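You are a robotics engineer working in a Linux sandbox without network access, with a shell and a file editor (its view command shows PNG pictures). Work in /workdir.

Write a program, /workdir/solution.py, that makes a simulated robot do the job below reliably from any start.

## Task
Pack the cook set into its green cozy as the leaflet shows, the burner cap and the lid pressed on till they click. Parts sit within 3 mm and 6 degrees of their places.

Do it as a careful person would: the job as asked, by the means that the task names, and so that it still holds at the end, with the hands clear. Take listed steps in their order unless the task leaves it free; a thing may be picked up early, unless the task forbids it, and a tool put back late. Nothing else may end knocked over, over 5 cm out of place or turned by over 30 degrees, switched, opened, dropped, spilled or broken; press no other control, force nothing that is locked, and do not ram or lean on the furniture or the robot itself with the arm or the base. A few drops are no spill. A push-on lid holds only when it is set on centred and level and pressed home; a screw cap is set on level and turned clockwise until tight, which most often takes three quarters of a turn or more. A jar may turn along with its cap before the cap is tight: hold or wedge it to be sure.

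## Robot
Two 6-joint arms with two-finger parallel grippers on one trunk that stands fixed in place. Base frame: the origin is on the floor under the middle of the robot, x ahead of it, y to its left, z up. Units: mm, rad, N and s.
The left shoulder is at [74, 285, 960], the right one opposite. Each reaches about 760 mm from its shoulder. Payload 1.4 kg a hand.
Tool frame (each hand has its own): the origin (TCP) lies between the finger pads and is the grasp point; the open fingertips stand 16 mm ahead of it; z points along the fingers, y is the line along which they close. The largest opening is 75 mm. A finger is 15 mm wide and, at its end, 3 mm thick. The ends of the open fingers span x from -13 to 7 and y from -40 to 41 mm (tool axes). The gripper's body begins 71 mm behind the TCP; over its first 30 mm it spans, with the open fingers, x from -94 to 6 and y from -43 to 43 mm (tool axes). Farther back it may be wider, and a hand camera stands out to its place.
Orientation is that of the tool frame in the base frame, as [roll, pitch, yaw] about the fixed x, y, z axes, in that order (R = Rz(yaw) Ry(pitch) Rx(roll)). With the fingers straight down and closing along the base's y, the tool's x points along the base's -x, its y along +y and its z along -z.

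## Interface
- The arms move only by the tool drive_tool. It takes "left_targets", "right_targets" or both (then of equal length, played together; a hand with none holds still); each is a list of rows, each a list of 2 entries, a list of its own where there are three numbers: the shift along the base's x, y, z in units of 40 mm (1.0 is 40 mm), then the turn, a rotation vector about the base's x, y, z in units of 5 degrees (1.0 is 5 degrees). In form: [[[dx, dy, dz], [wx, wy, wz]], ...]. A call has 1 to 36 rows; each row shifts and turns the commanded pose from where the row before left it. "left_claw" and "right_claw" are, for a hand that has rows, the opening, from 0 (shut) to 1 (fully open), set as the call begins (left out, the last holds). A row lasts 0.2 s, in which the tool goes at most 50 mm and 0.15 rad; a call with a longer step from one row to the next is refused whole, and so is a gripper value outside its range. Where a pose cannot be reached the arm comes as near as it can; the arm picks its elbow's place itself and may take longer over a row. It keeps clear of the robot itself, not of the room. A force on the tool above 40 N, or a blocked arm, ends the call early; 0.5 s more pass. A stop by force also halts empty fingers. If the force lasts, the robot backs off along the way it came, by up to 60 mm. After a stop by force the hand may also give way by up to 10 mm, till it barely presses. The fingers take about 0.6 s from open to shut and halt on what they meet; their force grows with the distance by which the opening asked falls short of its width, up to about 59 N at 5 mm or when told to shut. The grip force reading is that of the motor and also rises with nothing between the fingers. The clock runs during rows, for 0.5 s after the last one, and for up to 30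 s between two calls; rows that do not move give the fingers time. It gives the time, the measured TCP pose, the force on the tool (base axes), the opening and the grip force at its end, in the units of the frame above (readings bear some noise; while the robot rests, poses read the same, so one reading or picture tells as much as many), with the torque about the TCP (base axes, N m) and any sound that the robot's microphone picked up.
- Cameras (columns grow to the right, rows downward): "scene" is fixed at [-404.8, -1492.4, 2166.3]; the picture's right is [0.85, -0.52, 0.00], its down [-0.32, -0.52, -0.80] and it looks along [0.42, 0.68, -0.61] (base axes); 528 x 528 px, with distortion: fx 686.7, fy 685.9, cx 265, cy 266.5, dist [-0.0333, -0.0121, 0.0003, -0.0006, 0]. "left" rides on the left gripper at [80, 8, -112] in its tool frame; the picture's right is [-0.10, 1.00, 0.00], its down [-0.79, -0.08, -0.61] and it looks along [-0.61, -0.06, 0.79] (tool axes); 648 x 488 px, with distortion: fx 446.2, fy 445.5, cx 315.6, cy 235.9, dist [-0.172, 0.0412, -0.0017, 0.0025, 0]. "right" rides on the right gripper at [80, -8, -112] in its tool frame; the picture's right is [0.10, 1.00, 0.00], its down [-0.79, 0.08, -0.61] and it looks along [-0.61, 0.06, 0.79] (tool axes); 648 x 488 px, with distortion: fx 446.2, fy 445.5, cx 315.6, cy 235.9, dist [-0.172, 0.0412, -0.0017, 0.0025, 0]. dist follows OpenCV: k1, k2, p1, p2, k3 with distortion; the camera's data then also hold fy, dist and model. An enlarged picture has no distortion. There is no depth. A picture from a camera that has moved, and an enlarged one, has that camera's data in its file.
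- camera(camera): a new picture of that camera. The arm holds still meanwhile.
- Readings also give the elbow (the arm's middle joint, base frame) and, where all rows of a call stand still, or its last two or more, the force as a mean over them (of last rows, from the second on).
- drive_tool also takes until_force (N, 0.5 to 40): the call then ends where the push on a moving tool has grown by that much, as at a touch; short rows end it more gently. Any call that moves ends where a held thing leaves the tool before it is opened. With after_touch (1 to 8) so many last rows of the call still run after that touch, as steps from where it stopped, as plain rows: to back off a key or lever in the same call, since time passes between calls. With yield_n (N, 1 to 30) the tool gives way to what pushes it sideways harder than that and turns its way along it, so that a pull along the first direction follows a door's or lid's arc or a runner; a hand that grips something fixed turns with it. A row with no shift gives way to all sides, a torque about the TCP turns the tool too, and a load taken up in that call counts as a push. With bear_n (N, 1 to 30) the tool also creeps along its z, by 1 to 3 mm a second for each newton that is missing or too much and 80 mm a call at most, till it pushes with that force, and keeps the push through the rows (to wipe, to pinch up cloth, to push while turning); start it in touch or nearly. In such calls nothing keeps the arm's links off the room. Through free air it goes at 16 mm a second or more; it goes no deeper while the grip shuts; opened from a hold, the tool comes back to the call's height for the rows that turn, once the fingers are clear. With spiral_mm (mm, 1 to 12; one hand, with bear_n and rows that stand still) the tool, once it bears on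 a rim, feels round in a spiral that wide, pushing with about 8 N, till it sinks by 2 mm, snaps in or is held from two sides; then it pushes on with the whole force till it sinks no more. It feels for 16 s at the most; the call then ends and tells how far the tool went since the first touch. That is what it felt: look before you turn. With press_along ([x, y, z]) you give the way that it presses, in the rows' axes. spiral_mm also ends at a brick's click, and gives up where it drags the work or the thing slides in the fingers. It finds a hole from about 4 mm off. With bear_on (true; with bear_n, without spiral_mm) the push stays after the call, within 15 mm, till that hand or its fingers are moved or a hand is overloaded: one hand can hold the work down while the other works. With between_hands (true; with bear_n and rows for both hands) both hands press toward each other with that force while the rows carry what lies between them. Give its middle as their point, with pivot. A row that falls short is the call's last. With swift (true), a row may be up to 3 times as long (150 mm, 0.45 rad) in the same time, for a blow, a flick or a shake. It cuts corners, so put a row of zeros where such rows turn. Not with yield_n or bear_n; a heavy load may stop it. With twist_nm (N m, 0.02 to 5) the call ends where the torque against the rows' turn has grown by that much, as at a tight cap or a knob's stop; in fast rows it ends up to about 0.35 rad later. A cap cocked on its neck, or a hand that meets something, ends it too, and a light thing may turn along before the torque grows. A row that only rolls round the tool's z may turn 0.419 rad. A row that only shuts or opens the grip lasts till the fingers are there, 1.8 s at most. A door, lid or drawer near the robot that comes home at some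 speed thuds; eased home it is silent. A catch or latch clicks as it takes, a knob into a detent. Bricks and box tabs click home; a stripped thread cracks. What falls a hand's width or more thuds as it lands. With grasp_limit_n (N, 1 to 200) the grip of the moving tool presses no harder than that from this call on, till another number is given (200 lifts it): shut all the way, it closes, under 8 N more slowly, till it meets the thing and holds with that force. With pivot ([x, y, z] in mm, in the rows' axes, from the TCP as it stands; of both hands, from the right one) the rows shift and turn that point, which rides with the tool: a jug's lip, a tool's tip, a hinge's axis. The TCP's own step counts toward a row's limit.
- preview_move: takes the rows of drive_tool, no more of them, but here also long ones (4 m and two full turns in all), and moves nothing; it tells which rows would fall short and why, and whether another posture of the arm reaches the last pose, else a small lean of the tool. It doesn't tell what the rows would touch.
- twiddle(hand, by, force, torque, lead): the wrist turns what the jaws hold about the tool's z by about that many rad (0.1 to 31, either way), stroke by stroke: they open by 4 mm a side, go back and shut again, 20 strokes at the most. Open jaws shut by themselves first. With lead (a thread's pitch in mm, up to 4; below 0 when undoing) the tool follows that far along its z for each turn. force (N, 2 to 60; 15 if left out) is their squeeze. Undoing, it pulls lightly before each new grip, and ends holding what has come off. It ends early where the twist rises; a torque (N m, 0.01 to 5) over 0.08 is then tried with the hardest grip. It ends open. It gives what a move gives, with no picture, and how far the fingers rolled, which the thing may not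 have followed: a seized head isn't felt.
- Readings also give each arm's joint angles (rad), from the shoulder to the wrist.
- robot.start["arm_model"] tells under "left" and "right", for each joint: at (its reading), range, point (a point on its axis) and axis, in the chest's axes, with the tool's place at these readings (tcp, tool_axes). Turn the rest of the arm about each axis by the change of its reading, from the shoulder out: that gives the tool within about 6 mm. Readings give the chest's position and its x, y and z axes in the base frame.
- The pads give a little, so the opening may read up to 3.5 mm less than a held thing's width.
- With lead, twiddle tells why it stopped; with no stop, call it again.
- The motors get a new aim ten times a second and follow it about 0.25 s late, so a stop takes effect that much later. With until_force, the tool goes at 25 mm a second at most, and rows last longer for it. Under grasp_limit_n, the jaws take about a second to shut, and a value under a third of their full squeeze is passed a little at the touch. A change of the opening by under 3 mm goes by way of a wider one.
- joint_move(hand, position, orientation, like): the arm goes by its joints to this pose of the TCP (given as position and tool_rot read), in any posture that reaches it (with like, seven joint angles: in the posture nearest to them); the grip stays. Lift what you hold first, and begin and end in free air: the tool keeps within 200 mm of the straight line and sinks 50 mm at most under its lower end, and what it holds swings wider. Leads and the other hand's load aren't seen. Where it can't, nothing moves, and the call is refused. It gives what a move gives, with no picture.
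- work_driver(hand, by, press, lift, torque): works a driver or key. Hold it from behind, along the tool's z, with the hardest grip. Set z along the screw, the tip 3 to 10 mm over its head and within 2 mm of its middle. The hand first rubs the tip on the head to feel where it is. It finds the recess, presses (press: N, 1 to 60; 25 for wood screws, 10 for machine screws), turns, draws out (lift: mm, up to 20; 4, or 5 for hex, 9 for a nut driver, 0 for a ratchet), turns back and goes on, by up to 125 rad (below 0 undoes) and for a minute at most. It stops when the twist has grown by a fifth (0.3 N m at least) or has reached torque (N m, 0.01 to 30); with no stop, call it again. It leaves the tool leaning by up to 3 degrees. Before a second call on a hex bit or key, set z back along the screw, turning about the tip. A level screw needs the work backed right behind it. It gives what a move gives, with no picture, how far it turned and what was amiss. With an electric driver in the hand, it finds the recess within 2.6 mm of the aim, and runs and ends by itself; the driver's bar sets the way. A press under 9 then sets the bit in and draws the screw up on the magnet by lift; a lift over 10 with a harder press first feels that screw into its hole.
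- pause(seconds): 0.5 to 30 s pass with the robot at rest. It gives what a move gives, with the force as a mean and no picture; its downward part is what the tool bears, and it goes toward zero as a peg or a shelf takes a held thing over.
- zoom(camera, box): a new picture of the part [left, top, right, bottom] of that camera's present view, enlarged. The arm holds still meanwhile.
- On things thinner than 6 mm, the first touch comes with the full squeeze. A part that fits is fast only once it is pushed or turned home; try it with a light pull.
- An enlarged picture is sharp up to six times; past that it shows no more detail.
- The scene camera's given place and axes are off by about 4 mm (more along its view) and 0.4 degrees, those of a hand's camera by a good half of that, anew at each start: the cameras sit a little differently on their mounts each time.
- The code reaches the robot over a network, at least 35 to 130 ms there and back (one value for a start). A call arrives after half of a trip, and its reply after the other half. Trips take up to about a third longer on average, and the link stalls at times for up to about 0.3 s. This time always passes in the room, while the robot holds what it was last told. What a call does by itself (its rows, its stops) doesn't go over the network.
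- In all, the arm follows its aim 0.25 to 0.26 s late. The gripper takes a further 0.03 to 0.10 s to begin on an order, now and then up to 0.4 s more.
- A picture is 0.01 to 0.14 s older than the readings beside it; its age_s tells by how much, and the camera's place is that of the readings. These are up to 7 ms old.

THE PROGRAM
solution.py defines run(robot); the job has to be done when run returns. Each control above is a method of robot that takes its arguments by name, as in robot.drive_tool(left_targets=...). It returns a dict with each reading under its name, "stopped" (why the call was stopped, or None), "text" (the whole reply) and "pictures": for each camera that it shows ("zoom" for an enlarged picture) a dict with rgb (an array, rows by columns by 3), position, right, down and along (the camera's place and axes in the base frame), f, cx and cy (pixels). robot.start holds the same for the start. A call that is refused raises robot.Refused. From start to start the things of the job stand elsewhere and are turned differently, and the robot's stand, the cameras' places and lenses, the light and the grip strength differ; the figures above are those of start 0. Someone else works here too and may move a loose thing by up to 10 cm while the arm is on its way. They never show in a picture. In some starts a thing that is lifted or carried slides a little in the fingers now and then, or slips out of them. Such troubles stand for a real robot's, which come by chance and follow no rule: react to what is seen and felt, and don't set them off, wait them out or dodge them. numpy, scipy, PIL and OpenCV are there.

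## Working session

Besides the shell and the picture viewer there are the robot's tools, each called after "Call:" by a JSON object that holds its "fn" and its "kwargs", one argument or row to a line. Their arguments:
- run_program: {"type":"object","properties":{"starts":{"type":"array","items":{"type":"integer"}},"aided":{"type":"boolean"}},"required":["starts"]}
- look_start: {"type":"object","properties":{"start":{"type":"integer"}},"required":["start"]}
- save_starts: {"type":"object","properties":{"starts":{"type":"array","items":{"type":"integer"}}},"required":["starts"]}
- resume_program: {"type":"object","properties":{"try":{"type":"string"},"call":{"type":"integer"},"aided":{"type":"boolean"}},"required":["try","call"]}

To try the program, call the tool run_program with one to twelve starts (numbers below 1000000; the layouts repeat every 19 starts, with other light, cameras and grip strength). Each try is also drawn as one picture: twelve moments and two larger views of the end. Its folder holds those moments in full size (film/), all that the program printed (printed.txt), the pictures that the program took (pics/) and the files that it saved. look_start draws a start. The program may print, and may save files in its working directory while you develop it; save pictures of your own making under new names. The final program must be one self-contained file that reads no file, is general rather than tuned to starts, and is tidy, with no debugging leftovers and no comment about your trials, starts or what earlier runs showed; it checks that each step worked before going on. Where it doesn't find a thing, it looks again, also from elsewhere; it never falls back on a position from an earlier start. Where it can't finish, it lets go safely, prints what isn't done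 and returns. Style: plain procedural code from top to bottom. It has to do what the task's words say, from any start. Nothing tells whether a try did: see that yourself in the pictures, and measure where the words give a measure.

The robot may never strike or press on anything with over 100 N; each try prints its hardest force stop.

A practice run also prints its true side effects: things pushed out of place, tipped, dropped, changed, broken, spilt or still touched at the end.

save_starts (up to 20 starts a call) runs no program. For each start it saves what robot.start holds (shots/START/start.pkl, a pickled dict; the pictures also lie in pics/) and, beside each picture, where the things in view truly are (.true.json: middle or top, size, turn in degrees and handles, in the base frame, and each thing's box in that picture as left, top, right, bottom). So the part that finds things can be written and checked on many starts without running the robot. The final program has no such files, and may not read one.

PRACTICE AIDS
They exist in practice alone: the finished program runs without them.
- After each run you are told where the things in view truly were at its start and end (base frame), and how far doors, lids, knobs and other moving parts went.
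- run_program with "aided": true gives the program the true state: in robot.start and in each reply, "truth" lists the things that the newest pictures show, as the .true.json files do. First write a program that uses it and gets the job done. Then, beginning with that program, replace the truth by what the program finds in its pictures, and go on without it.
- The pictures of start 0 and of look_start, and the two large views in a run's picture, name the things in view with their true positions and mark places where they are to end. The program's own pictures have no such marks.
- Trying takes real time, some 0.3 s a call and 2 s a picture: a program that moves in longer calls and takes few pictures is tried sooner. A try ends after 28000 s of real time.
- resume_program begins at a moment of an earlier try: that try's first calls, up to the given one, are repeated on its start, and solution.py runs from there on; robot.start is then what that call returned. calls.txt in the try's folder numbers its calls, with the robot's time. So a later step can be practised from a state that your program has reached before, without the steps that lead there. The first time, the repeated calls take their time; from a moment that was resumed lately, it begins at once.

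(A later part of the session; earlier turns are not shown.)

```bash
cd /workdir && cat src/d_see.py src/e_fit.py
```

```text
# ---------------------------------------------------------------- pictures

def project(pic, points):
    """Pixels of points given in the camera's frame."""
    depth = np.maximum(points[..., 2], 1)
    x, y = (points[..., 0] / depth).clip(-1.3, 1.3), (points[..., 1] / depth).clip(-1.3, 1.3)
    k1, k2, p1, p2, _ = pic['dist']
    r2 = x * x + y * y
    radial = 1 + k1 * r2 + k2 * r2 * r2
    return np.stack([pic['cx'] + pic['f'] * (x * radial + 2 * p1 * x * y + p2 * (r2 + 2 * x * x)),
                     pic['cy'] + pic['fy'] * (y * radial + p1 * (r2 + 2 * y * y) + 2 * p2 * x * y)], -1)


def camera_pose(pic):
    return true_pose(pic['hand'], pic['joints']) @ arms[pic['hand']]['camera']


def on_plane(pic, pixels, height):
    """Where the rays through pixels meet a level plane."""
    matrix = np.array([[pic['f'], 0, pic['cx']], [0, pic['fy'], pic['cy']], [0, 0, 1]])
    xy = cv2.undistortPointsIter(np.array(pixels, float).reshape(-1, 1, 2), matrix, pic['dist'], None, None, (3, 10, 1e-3))
    C = camera_pose(pic)
    rays = np.c_[xy[:, 0], np.ones(len(xy))] @ C[:3, :3].T
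    return C[:3, 3] + rays * ((height - C[2, 3]) / np.minimum(rays[:, 2], -0.01))[:, None]


def sample(image, pixels):
    """The image's values at pixels; zero outside it."""
    u, v = np.round(pixels[..., 0]).astype(int), np.round(pixels[..., 1]).astype(int)
    rows, columns = image.shape
    return image[v.clip(0, rows - 1), u.clip(0, columns - 1)] * ((u > 1) & (u < columns - 2) & (v > 1) & (v < rows - 2))


def hand_mask(pic, margin):
    """The pixels that the camera's own hand covers."""
    mask = np.zeros(pic['rgb'].shape[:2], np.uint8)
    pieces = [box_points((-94, -44, -101), (8, 44, -62), 200)]
    for side in (1, -1):
        sections = finger_sections(pic['width'], side)
        pieces += [np.vstack(pair) for pair in zip(sections, sections[1:])]
    for piece in pieces:
        corners = (piece[:, None] + margin * np.r_[np.eye(3), -np.eye(3)]).reshape(-1, 3)
        seen = apply(inverse(arms[pic['hand']]['camera']), corners)
        hull = cv2.convexHull((seen[:, :2] / np.maximum(seen[:, 2:], 5)).astype(np.float32))[:, 0]
        outline = np.linspace(hull, np.roll(hull, -1, 0), 8, axis=1).reshape(-1, 2)
        cv2.fillPoly(mask, [np.round(project(pic, np.c_[outline, np.ones(len(outline))])).astype(np.int32)], 1)
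    return mask > 0


def given_pose(picture):
    T = shift(picture['position'])
    T[:3, :3] = Rotation.from_matrix(np.c_[picture['right'], picture['down'], picture['along']]).as_matrix()
    return T


def photo(robot, hand, centre=None, radius=0):
    """A new picture of a hand's camera: the whole view, or the part round a ball, enlarged."""
    arm = arms[hand]
    if centre is None:
        reply = robot.camera(camera=hand)
    else:
        seen = apply(inverse(tool_pose(hand) @ arm['camera']), centre)
        size = np.array(arm['lens']['rgb'].shape[1::-1], float)
        half = size / 2 * np.clip(2 * arm['lens']['f'] * radius / max(seen[2], 50) / size[1], 0.2, 0.98)
        pixel = np.clip(project(arm['lens'], seen), half, size - half)
        reply = robot.zoom(camera=hand, box=[int(v) for v in np.r_[pixel - half, pixel + half]])
    picture = reply['pictures'][hand if centre is None else 'zoom']
    arm['read'] = given_pose(picture) @ inverse(arm['mount'])
    pic = {'rgb': np.asarray(picture['rgb'], np.uint8), 'f': picture['f'], 'fy': picture.get('fy', picture['f']),
           'cx': picture['cx'], 'cy': picture['cy'], 'dist': np.array(picture.get('dist', np.zeros(5)), float),
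           'hand': hand, 'joints': joints_for(hand, arm['read']), 'width': arm['width']}
    note_photo(pic, reply)  #dev
    return pic


def view_pose(hand, target, distance, slant=25, facing=None):
    """A tool pose from which the camera sees the target above the fingers, about so far off and so many
    degrees from the vertical; with facing, looking in that direction of the compass. Also its cost."""
    distances, leans, headings = np.meshgrid(distance * np.array([0.85, 1, 1.2, 1.5]),
                                             np.radians(np.arange(-30, 41, 10)), np.radians(np.arange(0, 360, 15)))
    attitude = about('z', headings) @ about('y', np.pi - leans)
    camera = attitude @ arms[hand]['camera']
    ray = camera[..., :3, :3] @ unit(np.array([0, -0.21, 1]))
    poses = shift(target - ray * distances[..., None] - camera[..., :3, 3]) @ attitude
    cost = rate_poses(hand, poses, FULL_OPENING, 0, 25, 45) + 6 * np.abs(np.log(distances / distance))
    cost += ((np.degrees(np.arccos(-ray[..., 2])) - slant) / 12) ** 2 + np.maximum(230 - poses[..., 0, 3], 0) / 10
    if facing is None:
        cost += 0.5 * np.abs(joints_for(hand, poses)[..., 5])
    else:
        cost += 5 * (1 - np.cos(headings - facing))
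    best = np.unravel_index(cost.argmin(), cost.shape)
    return poses[best], cost[best]


def look_at(robot, hands, target, distance, slant=25, facing=None):
    """Points the camera of the best placed of these hands at the target. Gives that hand, or None."""
    views = {hand: view_pose(hand, np.asarray(target, float), distance, slant, facing) for hand in hands}
    hand = min(hands, key=lambda h: views[h][1] + 1.5 * arms[h]['parked'])
    if np.isinf(views[hand][1]):
        return None
    travel(robot, hand, views[hand][0], FULL_OPENING)
    drive(robot, hand, [arms[hand]['command']])
    return hand


# ---------------------------------------------------------------- fitting a shape to a picture

def tones(pic):
    """Adds to a picture its logarithm, sharp and blurred, its colour classes and the pixels free of the hand."""
    if 'free' not in pic:
        log = np.log(pic['rgb'].astype(np.float32) + 20)
        pic['sharp'], pic['blurred'] = cv2.GaussianBlur(log, (0, 0), 0.8), cv2.GaussianBlur(log, (0, 0), 2.2)
        pic['free'] = ~hand_mask(pic, arms[pic['hand']]['mask margin'])
        a, b, light = chroma(pic, arms[pic['hand']]['cast'])
        grey = (np.abs(a - 0.02) < 0.16) & (b > -0.2) & (b < 0.22)
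        red = (a > 0.4) & (b < 0.1 + 0.2 * a)
        pic['colour'] = {
            'green': (a < -0.15) & (b > 0.15), 'blue': (a < -0.08) & (a + b < -0.35) & (b < -0.15),
            'orange': (a > 0.38 + 0.25 * b) & (b > 0.1 + 0.2 * a), 'gold': (b > 0.5) & (a > 0) & (a < 0.38 + 0.25 * b),
            'brown': (a > 0.08 + 0.6 * b) & (a > 0.2) & (a < 0.7) & (b > 0.1), 'red': red, 'grey': grey,
            'pale': red | (np.abs(a - 0.04) < 0.16) & (np.abs(b - 0.05) < 0.25) & (light > np.median(light) - 0.45),
            'dark': (np.abs(a) < 0.3) & (np.abs(b) < 0.45) & (light < np.median(light[pic['free']]) - 0.45),
            'wood': (np.abs(a - 0.19) < 0.12) & (np.abs(b - 0.33) < 0.15)}
    return pic


def chroma(pic, cast):
    """Red over green, green over blue and brightness, as logarithms."""
    red, green, blue = np.log(cv2.GaussianBlur(pic['rgb'], (0, 0), 0.8).astype(np.float32) + 6).transpose(2, 0, 1)
    return red - green - cast[0], green - blue - cast[1], (red + green + blue) / 3


def hidden(shape, points, eye):
    """Which points the shape hides from the eye; all in the shape's frame."""
    result = np.zeros(len(points), bool)
    dx, dy, dz = unit(eye - points).T + 1e-9
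    for cx, cy, profile in shape:
        x, y, z = (points - [cx, cy, 0]).T
        for (r0, z0), (r1, z1) in zip(profile, profile[1:]):
            if abs(z1 - z0) < 0.25:
                t = (z0 - z) / dz
                r = np.hypot(x + t * dx, y + t * dy)
                result |= (t > 0.9) & (r > min(r0, r1)) & (r < max(r0, r1))
                continue
            slope = (r1 - r0) / (z1 - z0)
            r = r0 + slope * (z - z0)
            a, b, c = dx * dx + dy * dy - (slope * dz) ** 2, x * dx + y * dy - r * slope * dz, x * x + y * y - r * r
            square = b * b - a * c
            for t in (-b + np.sqrt(np.abs(square)) * [[1], [-1]]) / (a + 1e-12):
                height = z + t * dz
                result |= (square > 1e-4) & (t > 0.7) & (height > min(z0, z1)) & (height < max(z0, z1))
    return result


def in_sight(pic, shape, T, points, others):
    """Which points of the shape at T the picture shows: not behind itself, the other shapes or the hand."""
    C, placed = camera_pose(pic), apply(T, points)
    index = np.flatnonzero(sample(tones(pic)['free'], project(pic, apply(inverse(C), placed))))
    for body, pose in [(shape, T), *others]:
        local = inverse(pose)
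        index = index[~hidden(body, apply(local, placed[index]), apply(local, C[:3, 3]))]
    return index


def edges(shape, eye, step):
    """Points on the shape's circles and on its outline as the eye sees it, with their tangents."""
    points, tangents = [], []
    for cx, cy, profile in shape:
        for r, z in profile:
            if r > 0:
                a = np.linspace(0, 2 * np.pi, int(max(16, 2 * np.pi * r / step)), endpoint=False)
                points.append(np.c_[cx + r * np.cos(a), cy + r * np.sin(a), 0 * a + z])
                tangents.append(np.c_[-np.sin(a), np.cos(a), 0 * a])
        away, bearing = np.hypot(eye[0] - cx, eye[1] - cy), np.arctan2(eye[1] - cy, eye[0] - cx)
        for (r0, z0), (r1, z1) in zip(profile, profile[1:]):
            cosine = (r0 + (r1 - r0) / (z1 - z0) * (eye[2] - z0)) / away if z1 - z0 > 2 else 1
            for a in bearing + np.arccos(cosine) * np.array([1, -1]) if abs(cosine) < 1 else []:
                ends = np.array([(cx + r * np.cos(a), cy + r * np.sin(a), z) for r, z in ((r0, z0), (r1, z1))])
                count = int(max(2, (z1 - z0) / step))
                points.append(np.linspace(*ends, 2 * count + 1)[1::2])
                tangents.append(np.tile(unit(ends[1] - ends[0]), (count, 1)))
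    return np.vstack(points), np.vstack(tangents)


def scale_at(pic, point):
    """Pixels to the mm."""
    return pic['f'] / np.linalg.norm(camera_pose(pic)[:3, 3] - point)


def visible_edges(pic, shape, T, others):
    step = max(5 / scale_at(pic, T[:3, 3]), shape[0][2][1][0] / 40, 0.8)
    points, tangents = edges(shape, apply(inverse(T), camera_pose(pic)[:3, 3]), step)
    index = in_sight(pic, shape, T, points, others)
    return points[index], tangents[index], len(index) * step


def match_edges(pic, points, tangents, sigma):
    """For edge points in the camera's frame: their pixels and normals, how far along the normal the
    picture's edge lies, and how sure that is. Edges count less the more sigmas they lie off."""
    pixels = project(pic, points)
    along = unit(project(pic, points + 0.1 * tangents) - pixels)
    normals = np.c_[-along[:, 1], along[:, 0]]
    image, step = (pic['blurred'], 1.5) if sigma > 4.5 else (pic['sharp'], 0.5)
    count = int((3 * sigma + 2) / step)
    offsets = step * np.arange(-count, count + 1)
    lines = (pixels[:, None] + normals[:, None] * offsets[:, None]).astype(np.float32)
    values = cv2.remap(image, lines[..., 0], lines[..., 1], cv2.INTER_LINEAR, borderMode=cv2.BORDER_REPLICATE)
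    contrast = np.linalg.norm(values[:, 2:] - values[:, :-2], axis=2)
    before, peak, after = contrast[:, :-2], contrast[:, 1:-1], contrast[:, 2:]
    is_peak = (peak >= before) & (peak > after)
    at = is_peak * (offsets[2:-2] + step / 2 * (before - after) / np.minimum(before - 2 * peak + after, -1e-9))
    weight = is_peak * np.minimum(peak, 0.08) ** 2 * np.exp(-0.5 * (at / sigma) ** 2)
    total = weight.sum(1)
    return pixels, normals, (weight * at).sum(1) / (total + 1e-12), total / (total + 0.02 ** 2)


def fit(pic, shape, guess, spread, sigmas, others=()):
    """Moves a shape from the guess till its edges lie on the picture's. Spread tells how far off the guess
    may be: across and in height (mm), in tilt and in heading (degrees). Sigmas go from coarse to fine."""
    to_camera, T = inverse(camera_pose(pic)), guess
    pivot = UP * max(z for _, z in shape[0][2]) / 2
    prior = np.r_[spread[0], spread[0], spread[1], np.radians([spread[2], spread[2], spread[3]])] ** -2.0
    for sigma in sigmas:
        points, tangents, _ = visible_edges(pic, shape, T, others)
        if len(points) < 8:
            break
        for _ in range(3):
            centre, placed = apply(T, pivot), apply(T, points)
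            pixels, normals, offsets, weights = match_edges(
                pic, apply(to_camera, placed), tangents @ (to_camera @ T)[:3, :3].T, sigma)
            pull = np.stack([((project(pic, apply(to_camera, placed + 0.01 * axis)) - pixels) * normals).sum(1) * 100
                             for axis in np.eye(3)], 1)
            jacobian = np.c_[pull, np.cross(placed - centre, pull)]
            weights = weights * min(1, 120 / (weights.sum() + 1e-9)) / (0.6 * sigma) ** 2
            strayed = np.r_[centre - apply(guess, pivot), turn_between(guess, T)]
            change = np.linalg.solve(jacobian.T @ (jacobian * weights[:, None]) + np.diag(prior),
                                     jacobian.T @ (weights * offsets) - prior * strayed)
            T = shift(centre + change[:3]) @ turn(change[3:]) @ shift(-centre) @ T
    return T


def narrowing(pic, T, off):
    """Sigmas for a guess that may be so many mm off."""
    start = np.clip(off * scale_at(pic, T[:3, 3]), 1.5, 24)
    return list(np.geomspace(start, 1, int(np.log(start) / np.log(1.6)) + 2)) + [1]


def edge_score(pic, shape, T, others=(), sigma=1.0):
    """The share of the shape's visible edges that the picture shows, and their length in mm."""
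    points, tangents, length = visible_edges(pic, shape, T, others)
    if len(points) < 8:
        return 0.0, 0.0
    seen = inverse(camera_pose(pic)) @ T
    _, _, offsets, weights = match_edges(pic, apply(seen, points), tangents @ seen[:3, :3].T, sigma)
    return float((weights * np.exp(-0.5 * (offsets / sigma) ** 2)).mean()), length


def surface(name):
    """Points spread over a part's surface."""
    points, step = [], RADIUS[name] / 7
    for cx, cy, profile in SHAPE[name]:
        for (r0, z0), (r1, z1) in zip(profile, profile[1:]):
            length = np.hypot(r1 - r0, z1 - z0)
            k = np.arange(int(np.pi * (r0 + r1) * length / step ** 2) if length > 2 else 0)
            s, a = 0.1 + 0.8 * (k + 0.5) / max(len(k), 1), 2.4 * k
            points.append(np.c_[cx + (r0 + s * (r1 - r0)) * np.cos(a), cy + (r0 + s * (r1 - r0)) * np.sin(a), z0 + s * (z1 - z0)])
    return np.vstack(points)


def colour_score(pic, name, T, others=()):
    """How well the picture shows the part's colours at T, and not all round it."""
    to_camera, points = inverse(camera_pose(pic)), surface(name)
    points = points[in_sight(pic, SHAPE[name], T, points, others)]
    pixels, shares = project(pic, apply(to_camera @ T, points)), []
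    for colour, low, high in PAINT[name]:
        section = (points[:, 2] >= low) & (points[:, 2] <= high)
        if section.sum() > 2:
            shares.append(sample(pic['colour'][colour], pixels[section]).mean())
    if not shares:
        return 0.0
    spilt = 0.0
    if name in SMALL:
        outline = project(pic, apply(to_camera @ T, edges(SHAPE[name], UP * 500 + 1, 3)[0]))
        hull = cv2.convexHull(outline.astype(np.float32))[:, 0]
        ring = np.linspace(hull, np.roll(hull, -1, 0), 3, endpoint=False).reshape(-1, 2)
        ring += unit(ring - outline.mean(0)) * (2 + 2.5 * scale_at(pic, T[:3, 3]))
        spilt = sample(pic['colour'][PAINT[name][0][0]] & pic['free'], ring).mean()
    return float(np.sqrt(np.mean(shares) * min(shares)) * (1 - spilt))


def likeness(pic, name, T, others=()):
    """From 0 to 1: how surely the picture shows the part at T."""
    score, length = edge_score(pic, SHAPE[name], T, others)
    return score * colour_score(pic, name, T, others) * min(1, length / (5 * RADIUS[name]))
```

```bash
cd /workdir && cat src/f_find.py src/z_dev.py exp.py
```

```text
# ---------------------------------------------------------------- finding things

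def circle_votes(pic, radius, height, count):
    """Likely middles of a level circle at this height: each edge pixel votes one radius to either side."""
    image = tones(pic)['blurred' if scale_at(pic, on_plane(pic, [[324, 150]], height)[0]) > 2.5 else 'sharp']
    gx, gy = cv2.Sobel(image, -1, 1, 0), cv2.Sobel(image, -1, 0, 1)
    strongest = np.argmax(gx * gx + gy * gy, 2)[..., None]
    gx, gy = (np.take_along_axis(g, strongest, 2)[..., 0] for g in (gx, gy))
    v, u = np.nonzero(cv2.Canny((gx * 1000).astype(np.int16), (gy * 1000).astype(np.int16), 70, 140, L2gradient=True) * pic['free'])
    if len(u) == 0:
        return []
    pixels = np.c_[u, v].astype(float)
    points = on_plane(pic, pixels, height)[:, :2]
    along = unit(on_plane(pic, pixels + unit(np.c_[-gy[v, u], gx[v, u]]), height)[:, :2] - points)
    across = radius * np.c_[-along[:, 1], along[:, 0]]
    centres = np.r_[points + across, points - across]
    weights = np.tile(np.linalg.norm(np.c_[points, np.full(len(u), height)] - camera_pose(pic)[:3, 3], axis=1), 2)
    votes, xs, ys = np.histogram2d(*centres.T, bins=[np.arange(150, 851, 2), np.arange(-700, 701, 2)], weights=weights)
    votes = cv2.GaussianBlur(votes, (0, 0), 1.5) - cv2.GaussianBlur(votes, (0, 0), 6)
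    i, j = np.nonzero((votes == cv2.dilate(votes, np.ones((9, 9)))) & (votes > 0))
    return [np.array([xs[i[k]] + 1, ys[j[k]] + 1, height]) for k in np.argsort(-votes[i, j])[:count]]


def blobs(pic, colour, radius):
    """Pixels at the middles of the patches of a colour that are about as large as a disc of this radius."""
    mask = cv2.morphologyEx((tones(pic)['colour'][colour] & pic['free']).astype(np.uint8), cv2.MORPH_OPEN, np.ones((3, 3)))
    _, _, stats, centres = cv2.connectedComponentsWithStats(mask)
    found = []
    for area, pixel in sorted(zip(stats[1:, 4], centres[1:].tolist()), reverse=True):
        point = on_plane(pic, [pixel], world['top'] + 20)[0]
        if 0.2 < area / (np.pi * (radius * scale_at(pic, point)) ** 2) < 5 and in_work_area(point):
            found.append(pixel)
    return found[:5]


def in_work_area(point):
    if 'leaflet' in world:
        x, y, _ = apply(inverse(world['leaflet']), point)
        if x > 30 and abs(y) < LEAFLET[1] / 2 - 10:
            return False
    return 170 < point[0] < 830 and abs(point[1] - world['board'][1, 3]) < WORK_AREA


def guesses(pic, name):
    """Poses at which the picture may show the part, a list for each likely spot."""
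    spots = []
    if name not in SMALL or name == 'cap':
        radius, height = {'cozy': (75, 36), 'pot': (68.7, 66), 'caddy': (65.5, 2), 'lid': (71.5, 6), 'cap': (22, 9)}[name]
        for centre in circle_votes(pic, radius, world['top'] + height, 8):
            if in_work_area(centre):
                headings = np.arange(0, 360, 8) if name == 'caddy' else [0]
                spots.append([shift(centre - UP * height) @ about('z', np.radians(a)) for a in headings])
    if name in SMALL:
        colour, low, high = PAINT[name][0]
        for pixel in blobs(pic, colour, 10.5 if name == 'flask' else RADIUS[name]):
            spot = []
            attitudes = [np.eye(4)] + [about('z', a) @ about('y', np.pi / 2) for a in np.radians(np.arange(0, 360, 20))]
            for R in attitudes + [about('y', np.pi)] * (name != 'cap'):
                marked = (low + high) / 2
                rise = RADIUS[name] if abs(R[2, 2]) < 0.5 else marked if R[2, 2] > 0 else HEIGHT[name] - marked
                floor = ground(on_plane(pic, [pixel], world['top'] + rise)[0])
                spot.append(shift(on_plane(pic, [pixel], floor + rise)[0]) @ R @ shift(-UP * marked))
            spots.append(spot)
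    return spots


def search(pic, name, others=()):
    """The pose at which the picture most surely shows the part, and how surely."""
    ranked = []
    for spot in guesses(pic, name):
        colours = [colour_score(pic, name, T, others) for T in (spot[:1] if name == 'caddy' else spot)]
        sigma = 2.5 * scale_at(pic, spot[0][:3, 3])
        rated = [(colour * edge_score(pic, SHAPE[name], T, others, sigma)[0], T)
                 for T, colour in zip(spot, np.resize(colours, len(spot))) if colour > max(0.15, 0.6 * max(colours))]
        ranked += sorted(rated, key=lambda item: -item[0])[:4]
    best = (0.0, None)
    for _, guess in sorted(ranked, key=lambda item: -item[0])[:5]:
        T = fit(pic, SHAPE[name], guess, (15, 6, 15 if name in SMALL else 5, 15), narrowing(pic, guess, 4), others)
        score = likeness(pic, name, T, others)
        if score > best[0]:
            best = (score, T)
    return best


def find_board(pics):
    """The place where a rectangle of the board's size covers the most wood."""
    best = (-np.inf, None)
    grid = np.stack(np.meshgrid(np.arange(100, 850, 3.0), np.arange(-750, 750, 3.0), [world['top']], indexing='ij'), -1)[:, :, 0]
    wood = seen = 0
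    for pic in pics:
        pixels = project(pic, apply(inverse(camera_pose(pic)), grid))
        free = sample(tones(pic)['free'], pixels)
        wood, seen = wood + (free & sample(pic['colour']['wood'], pixels)), seen + free
    evidence = ((wood - 0.2 * seen) / np.maximum(seen, 1)).astype(np.float32)
    for angle in np.arange(-10, 10.1, 0.5):
        spin = cv2.getRotationMatrix2D((250, 125), angle, 1)
        cover = cv2.blur(cv2.warpAffine(evidence, spin, evidence.shape[::-1]), (int(BOARD[1] / 3) | 1, int(BOARD[0] / 3) | 1),
                         borderType=cv2.BORDER_CONSTANT)
        if cover.max() > best[0]:
            i, j = np.unravel_index(cover.argmax(), cover.shape)
            column, row = cv2.invertAffineTransform(spin) @ [j, i, 1]
            best = (cover.max(), shift(grid[0, 0] + [3 * row, 3 * column, 0]) @ about('z', -np.radians(angle)))
    return best[1]


def find_leaflet(pics):
    """The middle of the leaflet's lower edge, behind the board: inside that edge and its sides it is brighter."""
    half, slope = LEAFLET[1] / 2, unit(LEAFLET * [1, 0, 1])
    rim = [(np.array([0, y, 0]), slope) for y in np.linspace(-half, half, 14)]
    rim += [(slope * s + [0, side * half, 0], np.array([0, -side, 0])) for side in (1, -1) for s in np.linspace(15, 150, 6)]
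    probes = np.array([[point + 7 * inward, point - 7 * inward] for point, inward in rim]).reshape(-1, 3)
    x, y, angle = np.meshgrid(np.arange(150, 250, 5), np.arange(-160, 161, 6), np.radians(np.arange(-10, 11, 2)))
    poses = (world['board'] @ shift(np.stack([x, y, 0 * x - BOARD[2]], -1)) @ about('z', angle)).reshape(-1, 4, 4)
    score = 0
    for pic in pics:
        pixels = project(pic, apply(inverse(camera_pose(pic)) @ poses, probes))
        light = sample(cv2.GaussianBlur(tones(pic)['sharp'][..., 2], (0, 0), 4) * pic['free'], pixels).reshape(len(poses), -1, 2)
        score = score + ((light[..., 0] - light[..., 1]).clip(-0.3, 0.4) * (light > 0).all(-1)).sum(1)
    return poses[score.argmax()]


# ---------------------------------------------------------------- calibration

def find_camera(pic):
    """Corrects the camera's place on its hand by the outline of the open fingers."""
    arm, half = arms[pic['hand']], pic['width'] / 2
    outer = [(6, 3.2, 14.5), (6, 4.4, 8), (6, 5.8, 0), (6, 8.1, -12), (6, 13.1, -24), (6, 18.2, -36)]
    inner = [(-4.4, 0.05, 15), (-13, 0.4, 8), (-21.1, 0.8, 0), (-29.4, 1.3, -10), (-37.9, 1.8, -20), (-46.7, 2.3, -30)]
    pieces = [(np.array(ends) + [0, half, 0]) * [1, side, 1] for side in (1, -1)
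              for chain in (outer, inner, *[[(6, 0.6, 16), (6, 2.4, 16)]] * 2) for ends in zip(chain, chain[1:])]
    points = np.vstack([np.linspace(*ends, 6) for ends in pieces])
    tangents = np.vstack([np.tile(unit(ends[1] - ends[0]), (6, 1)) for ends in pieces])
    rotation = inverse(arm['mount'])[:3, :3]
    grey = tones(pic)['sharp'].mean(2)
    strength = cv2.GaussianBlur(np.hypot(cv2.Sobel(grey, -1, 1, 0), cv2.Sobel(grey, -1, 0, 1)), (0, 0), 1.5)
    offsets = np.stack(np.meshgrid(*[np.arange(-8, 8.1, 0.8)] * 3), -1).reshape(-1, 3)
    seen = apply(inverse(shift(offsets) @ arm['mount']), points[::2])
    offset = offsets[np.sqrt(sample(strength, project(pic, seen))).sum(1).argmax()]
    for sigma in (2, 1.5, 1, 1):
        pixels, normals, misses, weights = match_edges(
            pic, apply(inverse(arm['mount']), points - offset), tangents @ rotation.T, sigma)

        def residuals(x):
            moved = project(pic, apply(inverse(arm['mount']), points - x)) - pixels
            return np.r_[((moved * normals).sum(1) - misses) * weights, 0.2 * x]

        offset = least_squares(residuals, offset, loss='soft_l1').x
    return offset


def find_cast(pics):
    """A camera's colour cast, from the wood of the board."""
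    a, b, light = np.concatenate([np.array(chroma(pic, (0, 0))).reshape(3, -1) for pic in pics], 1)
    wood = (a > 0.03) & (a < 0.33) & (b > 0.17) & (b < 0.48) & (light > np.median(light))
    return np.array([np.median(a[wood]) - 0.17, np.median(b[wood]) - 0.31]) if wood.sum() > 1000 else np.zeros(2)


def add_sighting(pic, T, landmark=None, height=0.0):
    """Keeps a sighting of something that stands level at a height over the board, and on the landmark's spot."""
    world['sightings'].append((pic['hand'], pic['joints'], inverse(camera_pose(pic)) @ T, landmark, height))


def calibrate():
    """Finds the joint errors of both arms, and the board's height, that make all sightings agree."""
    spread = np.r_[np.radians([0.5, 3, 3, 3, 3, 3]), np.radians([0.01, 0.3, 0.3, 1, 1, 0.5])]
    names = sorted({sighting[3] for sighting in world['sightings']} - {None})
    groups = {hand: [s for s in world['sightings'] if s[0] == hand] for hand in SIDE}

    def poses(x, k, hand):
        joints, seen = np.array([s[1] for s in groups[hand]]), np.array([s[2] for s in groups[hand]])
        return true_pose(hand, joints, x[12 * k:12 * k + 12] * spread) @ arms[hand]['camera'] @ seen

    def residuals(x):
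        terms, spots = [x[:24], [(x[24] - world['top']) / 20]], {name: [] for name in names}
        for k, hand in enumerate(SIDE):
            for (_, _, seen, landmark, height), T in zip(groups[hand], poses(x, k, hand) if groups[hand] else []):
                trust = min(1, 300 / seen[2, 3]) ** 2
                terms += [trust * np.degrees(T[:2, 2]) / 0.4, [trust * (T[2, 3] - height - x[24]) / 1.2]]
                if landmark:
                    spots[landmark].append((trust, *T[:2, 3]))
        for spot in map(np.array, spots.values()):
            terms.append(((spot[:, 1:] - np.average(spot[:, 1:], 0, spot[:, 0] ** 2)) * spot[:, :1]).ravel() / 1.5)
        return np.concatenate(terms)

    start = np.r_[[arms[hand]['calibration'] / spread for hand in SIDE]].ravel()
    x = least_squares(residuals, np.r_[start, world['top']], loss='soft_l1', f_scale=2, max_nfev=15).x
    for k, hand in enumerate(SIDE):
        arms[hand]['calibration'] = x[12 * k:12 * k + 12] * spread
    world['top'] = x[24]
    note('calib', len(world['sightings']), 'top', x[24], 'rms', np.sqrt((residuals(x)[25:] ** 2).mean()), *[np.degrees(a['calibration']) for a in arms.values()])  #dev


# ---- dev
import pickle, time
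DEV = {'log': None, 't': 0, 'pics': [], 'truth': {}}
NAME={'burner':'brass spirit burner','cap':'black burner cap','measure':'blue fuel measure','match case':'yellow match case','flask':'small fuel flask','cozy':'green pot cozy','pot':'wide camp pot','lid':'wide camp pot lid','caddy':'orange caddy'}
def fmt(x):
    if isinstance(x, np.ndarray): return '[' + ' '.join('%.1f' % v for v in x.ravel()) + ']'
    if isinstance(x, (float, np.floating)): return '%.2f' % x
    return str(x)
def note(*a):
    if DEV.get('stdout'): print(*map(fmt, a)); return
    if DEV['log'] is None: DEV['log'] = open('log.txt', 'w')
    print('%5.0f' % DEV['t'], *map(fmt, a), file=DEV['log'], flush=True)
def note_truth(reply):
    for t in reply.get('truth') or []: DEV['truth'][t['name']] = t
def note_reply(hand, reply):
    DEV['t'] = reply['t']; note_truth(reply)
    odd = {k: v for k, v in reply.items() if k not in ('t', 'text', 'pictures', 'truth', 'stopped') and not k.startswith(('left_', 'right_', 'chest')) and 'allow a turn' not in k}
    if odd or reply['stopped']: note('REPLY', hand, reply['stopped'], odd)
def note_photo(pic, reply):
    note_truth(reply); DEV['n'] = pic['n'] = DEV.get('n', 0) + 1
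    pic['truth'] = {t['name']: t for t in reply.get('truth') or []}
    import os; os.makedirs('p', exist_ok=True)
    d = {k: v for k, v in pic.items() if k != 'rgb'}; d['png'] = cv2.imencode('.png', pic['rgb'])[1]; d['tag'] = DEV.get('tag')
    d['arms'] = {h: {k: v for k, v in a.items() if k != 'lens'} for h, a in arms.items()}; d['world'] = {k: v for k, v in world.items() if k != 'sightings'}
    pickle.dump(d, open('p/%03d.pkl' % pic['n'], 'wb'))
def load_pic(f, restore=False):
    d = pickle.load(open(f, 'rb')); d['rgb'] = cv2.imdecode(d.pop('png'), 1)
    if restore: arms.update(d['arms']); world.clear(); world.update(d['world'])
    return d
def draw(pic, items, k=1):
    im = cv2.resize(pic['rgb'][..., ::-1], None, fx=k, fy=k, interpolation=cv2.INTER_CUBIC)
    for shape, T, *o in items:
        X = visible_edges(pic, shape, T, o[0] if o else ())[0]
        for u in project(pic, apply(inverse(camera_pose(pic)) @ T, X)): cv2.circle(im, tuple(int(x) for x in ((u + .5) * k * 4 - 2)), 3, (255, 255, 0), -1, cv2.LINE_AA, 2)
    return im
def versus(name, T, truth=None):
    t = (truth or DEV['truth']).get(NAME[name])
    if not t or T is None: return 'no truth'
    s = fmt(middle(name, T) - t['centre']) + ' tilt %.1f/%d' % (tilt(T), t['tilt'])
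    return s + (' yaw %.1f/%d' % (np.degrees(heading(T)), t['yaw']) if name == 'caddy' else '')
def run(robot):
    for h in SIDE: arms[h]={'calibration':np.zeros(12),'holds':None,'parked':False,'droop':np.zeros(3)}
    take_readings(robot.start); note_truth(robot.start)
    for h,a in arms.items():
        a['command']=a['read']; a['lens']=robot.start['pictures'][h]; a['mount']=a['camera']=inverse(a['read'])@given_pose(a['lens'])
    world.update(top=749.,parts={},board=shift([450,0,749]))
    for h in('left','right'):
        s=-SIDE[h]
        for x,y in((360,40),(580,60),(620,340),(360,350)):
            DEV['tag']='survey'; T,c=view_pose(h,np.array([x,y*s,749.]),400); note(h,x,y,T[:3,3],tilt(T),c)
            look_at(robot,[h],[x,y*s,749],400); photo(robot,h)
    tr=DEV['truth']; c=np.array(tr[NAME['cozy']]['centre'],float)
    b=tr['cook set board']['centre']; world['board']=shift([b[0],b[1],749])
    lf=tr['cook set leaflet']; world['leaflet']=shift([*lf['centre'][:2],740])@about('z',np.radians(lf['yaw']+90))@shift([-96,0,0])
    for n,N in NAME.items():
        if N in tr: world['parts'][n]=shift(np.array(tr[N]['centre'])-UP*HEIGHT[n]/2)
        else: note('unseen',n)
    for h in('right','left'):
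        out=np.arctan2(c[1]+300*SIDE[h],c[0]-60)
        for f,sl in((-1,20),(0,50),(1,20)):
            DEV['tag']='cozy'; T,k=view_pose(h,c,260,sl,out+f); note(h,T[:3,3],tilt(T),k)
            look_at(robot,[h],c,260,sl,out+f); photo(robot,h,c,115)
    for n in sorted(ORDER,key=lambda n:-world['parts'][n][1,3]):
        c=np.array(tr[NAME[n]]['centre'],float); DEV['tag']=n
        h=look_at(robot,list(SIDE),c,200+RADIUS[n],30); note(n,h)
        if h: photo(robot,h); photo(robot,h,c,RADIUS[n]+45)
```

```bash
cd /workdir && cat dev/s1.py dev/s2.py dev/show.py dev/p1.py dev/layouts.py; python3 tab2.py | head -80; cat build.py
```

```text
from sol import *
import glob,sys,time
DEV['stdout']=True
def prepare(s,quiet=False):
    P=[load_pic(f) for f in sorted(glob.glob(f'../runs/010_start{s}/p/*.pkl'))]
    arms.update(P[0]['arms']); world.clear(); world.update(top=749.,parts={},board=shift([450,0,749]),sightings=[])
    tr={}; [tr.update(p['truth']) for p in P]
    for h,a in arms.items():
        mine=[p for p in P if p['hand']==h and p['tag']=='survey']
        a['cast']=find_cast(mine); a['mask margin']=2.0
        offs=np.array([find_camera(p) for p in mine]); a['camera']=shift(np.median(offs,0))@a['mount']
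        for p in mine: p.pop('free')
        if not quiet: note(h,'cast',a['cast']*100,'cam',np.median(offs,0),'dev',np.abs(offs-np.median(offs,0)).max(1))
    o=[]
    for p in P:
        if p['tag'] in('survey','cozy'):
            sc,T=search(p,'cozy'); o.append('%.2f'%sc)
            if sc>.35: T=fit(p,SHAPE['cozy'],T,(30,30,10,10),(3,2,1,1)); add_sighting(p,T,'cozy'); p['cozy']=inverse(camera_pose(p))@T
    calibrate()
    if not quiet: note(*o); note(*[versus('cozy',camera_pose(p)@p['cozy'],tr) for p in P if 'cozy' in p][-6:])
    S=[p for p in P if p['tag']=='survey']
    world['board']=find_board(S); world['leaflet']=L=find_leaflet(S); lf=tr['cook set leaflet']
    note('board',world['board'][:2,3]-tr['cook set board']['centre'][:2],np.degrees(heading(world['board'])),'leaflet',apply(L,[96,0,0])[:2]-lf['centre'][:2],np.degrees(heading(L))-90-lf['yaw'])
    return P,S,tr
if __name__=='__main__':
  for s in sys.argv[1:]:
    t0=time.time(); note('== start',s); P,S,tr=prepare(s); note('time',time.time()-t0)
    pickle.dump((dict(arms),dict(world)),open(f'/tmp/cal{s}.pkl','wb'))
from s1 import *
from show import sheet
ims=[]
for s in sys.argv[2:]:
    note('== start',s); P,S,tr=prepare(s,True); t0=time.time()
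    c=np.median([(camera_pose(p)@p['cozy'])[:3,3] for p in P if 'cozy' in p],0)+UP*18; t=np.array(tr[NAME['cozy']]['centre'])
    G=shift(c)@about('z',heading(world['board']))@shift(-t)
    for n in ORDER:
        true=apply(G,tr[NAME[n]]['centre']); R=[search(p,n) for p in S]
        good=[r[0] for r in R if r[1] is not None and np.linalg.norm(middle(n,r[1])-true)<20]; bad=[r[0] for r in R if r[1] is not None and np.linalg.norm(middle(n,r[1])-true)>=20]
        sc,T=max(R,key=lambda r:r[0]); o=[]
        for p in P:
            if p['tag']==n:
                s2,T2=search(p,n); o+=['| %.2f'%s2]+([middle(n,T2)-true,'%.0f'%tilt(T2)] if T2 is not None else [])
        if s2<.5 or abs(tilt(T2)-tr[NAME[n]]['tilt'])>3:
            p=[p for p in P if p['tag']==n][-1]; ims.append(draw(p,[(SHAPE[n],T2)] if T2 is not None else [])); cv2.putText(ims[-1],'%s %s %.2f'%(s,n,s2),(4,20),0,.8,(255,0,255),2)
        note(n[:5].ljust(5),'t%d'%tr[NAME[n]]['tilt'],' '.join('%.2f'%g for g in sorted(good)[::-1][:3]),'bad %.2f'%max(bad+[0]),middle(n,T)-true if T is not None else None,'%.0f'%tilt(T) if T is not None else '',*o)
    note('time',time.time()-t0)
if ims: sheet(ims,4,400,sys.argv[1])
import sys,pickle,cv2,numpy as np
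def sheet(ims,cols,w,out='/workdir/m.png'):
    ims=[cv2.resize(i,(w,w*i.shape[0]//i.shape[1]),interpolation=cv2.INTER_AREA) for i in ims]; ims+=[ims[0]*0]*(-len(ims)%cols)
    cv2.imwrite(out,np.vstack([np.hstack(ims[k:k+cols]) for k in range(0,len(ims),cols)]))
if __name__=='__main__':
    ims=[]
    for f in sys.argv[3:]:
        d=pickle.load(open(f,'rb')); im=cv2.imdecode(d['png'],1)[...,::-1].copy(); cv2.putText(im,f.split('runs/')[-1],(4,20),0,.7,(255,0,255),2); ims.append(im)
    sheet(ims,int(sys.argv[1]),int(sys.argv[2]))
import sys,time
from layouts import *
from sol import *
import sol
def setup(s,rng):
    d=things(s); world.clear(); world['top']=749.; world['parts']={}
    b=d['cook set board']['centre']; world['board']=shift([b[0],b[1],749])
    lf=d.get('cook set leaflet',dict(centre=[b[0]+280,b[1]+(30 if s!=2 else -87)],yaw=-90))
    world['leaflet']=shift([*lf['centre'][:2],740])@about('z',np.radians(lf['yaw']+90))@shift([-96,0,0])
    for n,N in NAME.items():
        t=d[N]; ti=np.radians(t['tilt']); a=rng.uniform(0,6.28)
        if 1<t['tilt']<45:
            c=np.array(t['centre'],float); l=c-[b[0],b[1],0]
            a=(0 if l[0]>0 else np.pi) if abs(l[0])-150>abs(l[1])-380 else np.sign(l[1])*np.pi/2
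        if s==2 and n=='flask': a=0
        R=about('z',a)@about('y',ti)@about('z',-a+np.radians(t['yaw']))
        world['parts'][n]=shift(t['centre'])@R@shift(-UP*HEIGHT[n]/2)
    for h in SIDE: arms[h]={'calibration':np.zeros(15)}
if __name__=='__main__':
  for s in map(int,sys.argv[1:]):
    setup(s,np.random.default_rng(s)); t0=time.time(); o=[]
    for n in ORDER:
        x=n[:4]+':'
        for k in range(5):
            p=plan_carry(n,seat_pose(n))
            if p is None: x+='NONE'; world['parts'][n]=seat_pose(n); break
            i=p['info'].split(); x+='%s%s%s'%(p['hand'][0].upper(),i[2],'' if i[0]=='g0' else "'")+('(%s)'%i[4] if p['seat'] else '>'); world['parts'][n]=p['place']
            if p['seat']: break
        o.append(x)
    print(s,' '.join(o),'%.0fs'%(time.time()-t0),flush=True)
import json,numpy as np,pickle
NAME={'burner':'brass spirit burner','cap':'black burner cap','measure':'blue fuel measure','match case':'yellow match case','flask':'small fuel flask','cozy':'green pot cozy','pot':'wide camp pot','lid':'wide camp pot lid','caddy':'orange caddy'}
def things(s):
    d={}
    for c in['scene','left','right']:
        for t in json.load(open(f'/workdir/shots/{s}/pics/000_{c}.true.json'))['things']: d[t['name']]=t
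    return d
0 cap(747,-238,747) measu(453,-325,770) burne(531,-277,768) board(529,30,744) cozy(554,30,767) caddy(411,-207,775 y88) flask(414,47,774) pot(474,205,782) lid(565,413,761 t8) case(354,-107,751 y-90 t90)
1 cap(414,-263,756) measu(677,-198,761) burne(413,-340,768) board(379,30,744) leafl(668,114,873 y-85) cozy(404,30,767) caddy(311,-141,775 y10) flask(292,-15,774) pot(324,205,782) lid(405,394,761) case(244,-268,774)
2 cap(542,-94,756) measu(349,-223,770) burne(364,42,768) board(479,80,744) cozy(504,80,767) caddy(421,-86,775 y10) flask(660,-176,765 y125 t61) pot(399,297,782) lid(608,421,760 t6) case(361,-272,774)
3 cap(377,45,756) measu(301,-73,761) burne(550,-135,768) board(479,30,744) cozy(504,30,767) caddy(434,-150,775 y-90) flask(451,-279,774) pot(377,255,782) lid(629,384,758 t5) case(660,-230,751 y-97 t90)
4 cap(295,80,756) measu(488,-217,770) burne(460,14,768) board(429,130,744) leafl(700,120,873 y-93) cozy(454,130,767) caddy(330,-61,775 y78) flask(537,-89,774) pot(333,342,782) lid(528,448,761) case(559,90,774)
5 cap(507,-313,756) measu(299,-276,753 y-79 t91) burne(645,-228,764 t17) board(479,30,744) cozy(504,30,767) caddy(354,-340,775 y90) flask(588,-312,774) pot(368,202,782) lid(602,352,761) case(370,-17,774)
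6 cap(569,-394,747) measu(363,-310,770) burne(551,-223,768) board(429,30,744) cozy(454,30,767) caddy(383,-173,775 y-26) flask(258,-171,765) pot(374,205,782) lid(494,387,761) case(465,-313,774)
7 cap(565,-303,755 t24) measu(345,29,753 y88 t90) burne(458,-287,768) board(529,80,744) cozy(554,80,767) caddy(484,-100,775 y-90) flask(629,-207,774) pot(474,255,782) lid(659,430,759 t6) case(559,-203,774)
8 cap(308,-271,751 t12) measu(441,-368,770) burne(372,-68,768) board(479,-20,744) cozy(504,-20,767) caddy(492,-207,775 y-81) flask(370,-155,774) pot(357,161,782) lid(506,367,761 t7) case(598,-285,774)
9 cap(262,-290,752 t13) measu(324,-445,770) burne(516,-469,764 t15) board(429,-70,744) cozy(454,-70,767) caddy(407,-251,775 y-19) flask(368,-373,774) pot(374,105,782) lid(473,291,761) case(548,-328,774)
10 cap(366,-257,756) measu(377,92,770) burne(599,-153,768) board(479,80,744) cozy(504,80,767) caddy(369,-104,775 y104) flask(581,-266,774) pot(431,398,782) lid(645,409,759 t6) case(494,-275,774)
11 cap(569,-346,756) measu(536,-207,770) burne(522,121,768) board(429,-20,744) cozy(454,-20,767) caddy(384,-200,775 y-90) flask(485,-457,756 y175 t90) pot(331,192,782) lid(577,294,761) case(435,-428,751 y-170 t90)
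12 cap(520,-279,756) measu(330,-279,770) burne(519,-50,768) board(429,80,744) leafl(721,56,873 y-93) cozy(454,80,767) caddy(380,-136,775 y97) flask(415,-276,774) pot(330,255,782) lid(535,423,761 t5) case(534,-111,774)
13 cap(494,-148,756) measu(308,-26,770) burne(441,-365,764 t17) board(429,30,744) cozy(454,30,767) caddy(384,-150,775 y-90) flask(509,-279,774) pot(374,205,782) lid(493,401,761) case(266,-83,765)
14 cap(288,-326,756) measu(359,-347,770) burne(505,134,768) board(429,-20,744) leafl(720,-48,873 y-94) cozy(454,-20,767) caddy(384,-200,775 y-90) flask(354,-454,756 y-1 t90) pot(374,155,782) lid(550,335,759 t6) case(516,-367,774)
15 cap(514,-242,756) measu(425,-337,770) burne(593,-347,768) board(479,-20,744) cozy(504,-20,767) caddy(370,-188,775 y-98) flask(612,-176,774) pot(374,228,782) lid(574,300,761) case(444,-383,774)
16 cap(545,-319,756) measu(299,-153,761) burne(460,-232,768) board(479,-70,744) cozy(504,-70,767) caddy(501,-472,773 y-89 t6) flask(331,-411,774) pot(424,105,782) lid(497,277,761) case(394,-298,774)
17 cap(275,-167,755 t22) measu(340,-153,770) burne(516,-176,768) board(429,130,744) cozy(454,130,767) caddy(334,-34,775 y85) flask(327,91,774) pot(361,293,782) lid(437,493,761) case(434,-295,765)
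18 cap(441,-267,752 t14) measu(389,12,770) burne(587,276,768) board(529,130,744) cozy(554,130,767) caddy(645,-206,775 y21) flask(500,-241,774) pot(404,336,782) lid(687,462,759 t6) case(342,-183,751 y84 t90)
import sys,glob,re
final='--final' in sys.argv
out=[a for a in sys.argv[1:] if not a.startswith('--')]
txt=''.join(open(f).read() for f in sorted(glob.glob('/workdir/src/[a-y]_*.py')))
if final: txt=''.join(l for l in txt.splitlines(True) if '#dev' not in l)
else: txt+=open('/workdir/src/z_dev.py').read()
open(out[0] if out else '/workdir/solution.py','w').write(txt)
```

View /workdir/start0/pics/000_scene.png

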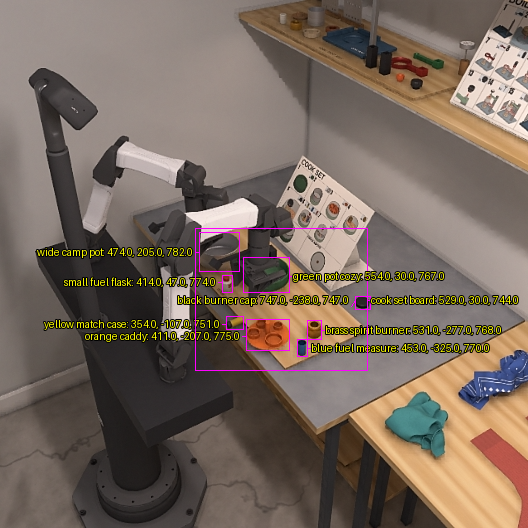

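```bash
cd /workdir && python3 dev/show.py 4 400 runs/010_start2/p/00[1-8].pkl runs/010_start2/p/009.pkl runs/010_start2/p/010.pkl runs/010_start2/p/015.pkl runs/010_start2/p/016.pkl; ls runs; ls runs/010_start2
```

```text
002_start2
003_start13
004_start13
005_start2
006_start12
006_start4
006_start6
007_start1
008_start2
008_start4
009_start2
009_start4
009_start6
010_start0
010_start11
010_start14
010_start16
010_start17
010_start18
010_start2
010_start5
010_start7
010_start9
calls.txt
film
film.png
log.txt
p
pics
printed.txt
solution.py
```

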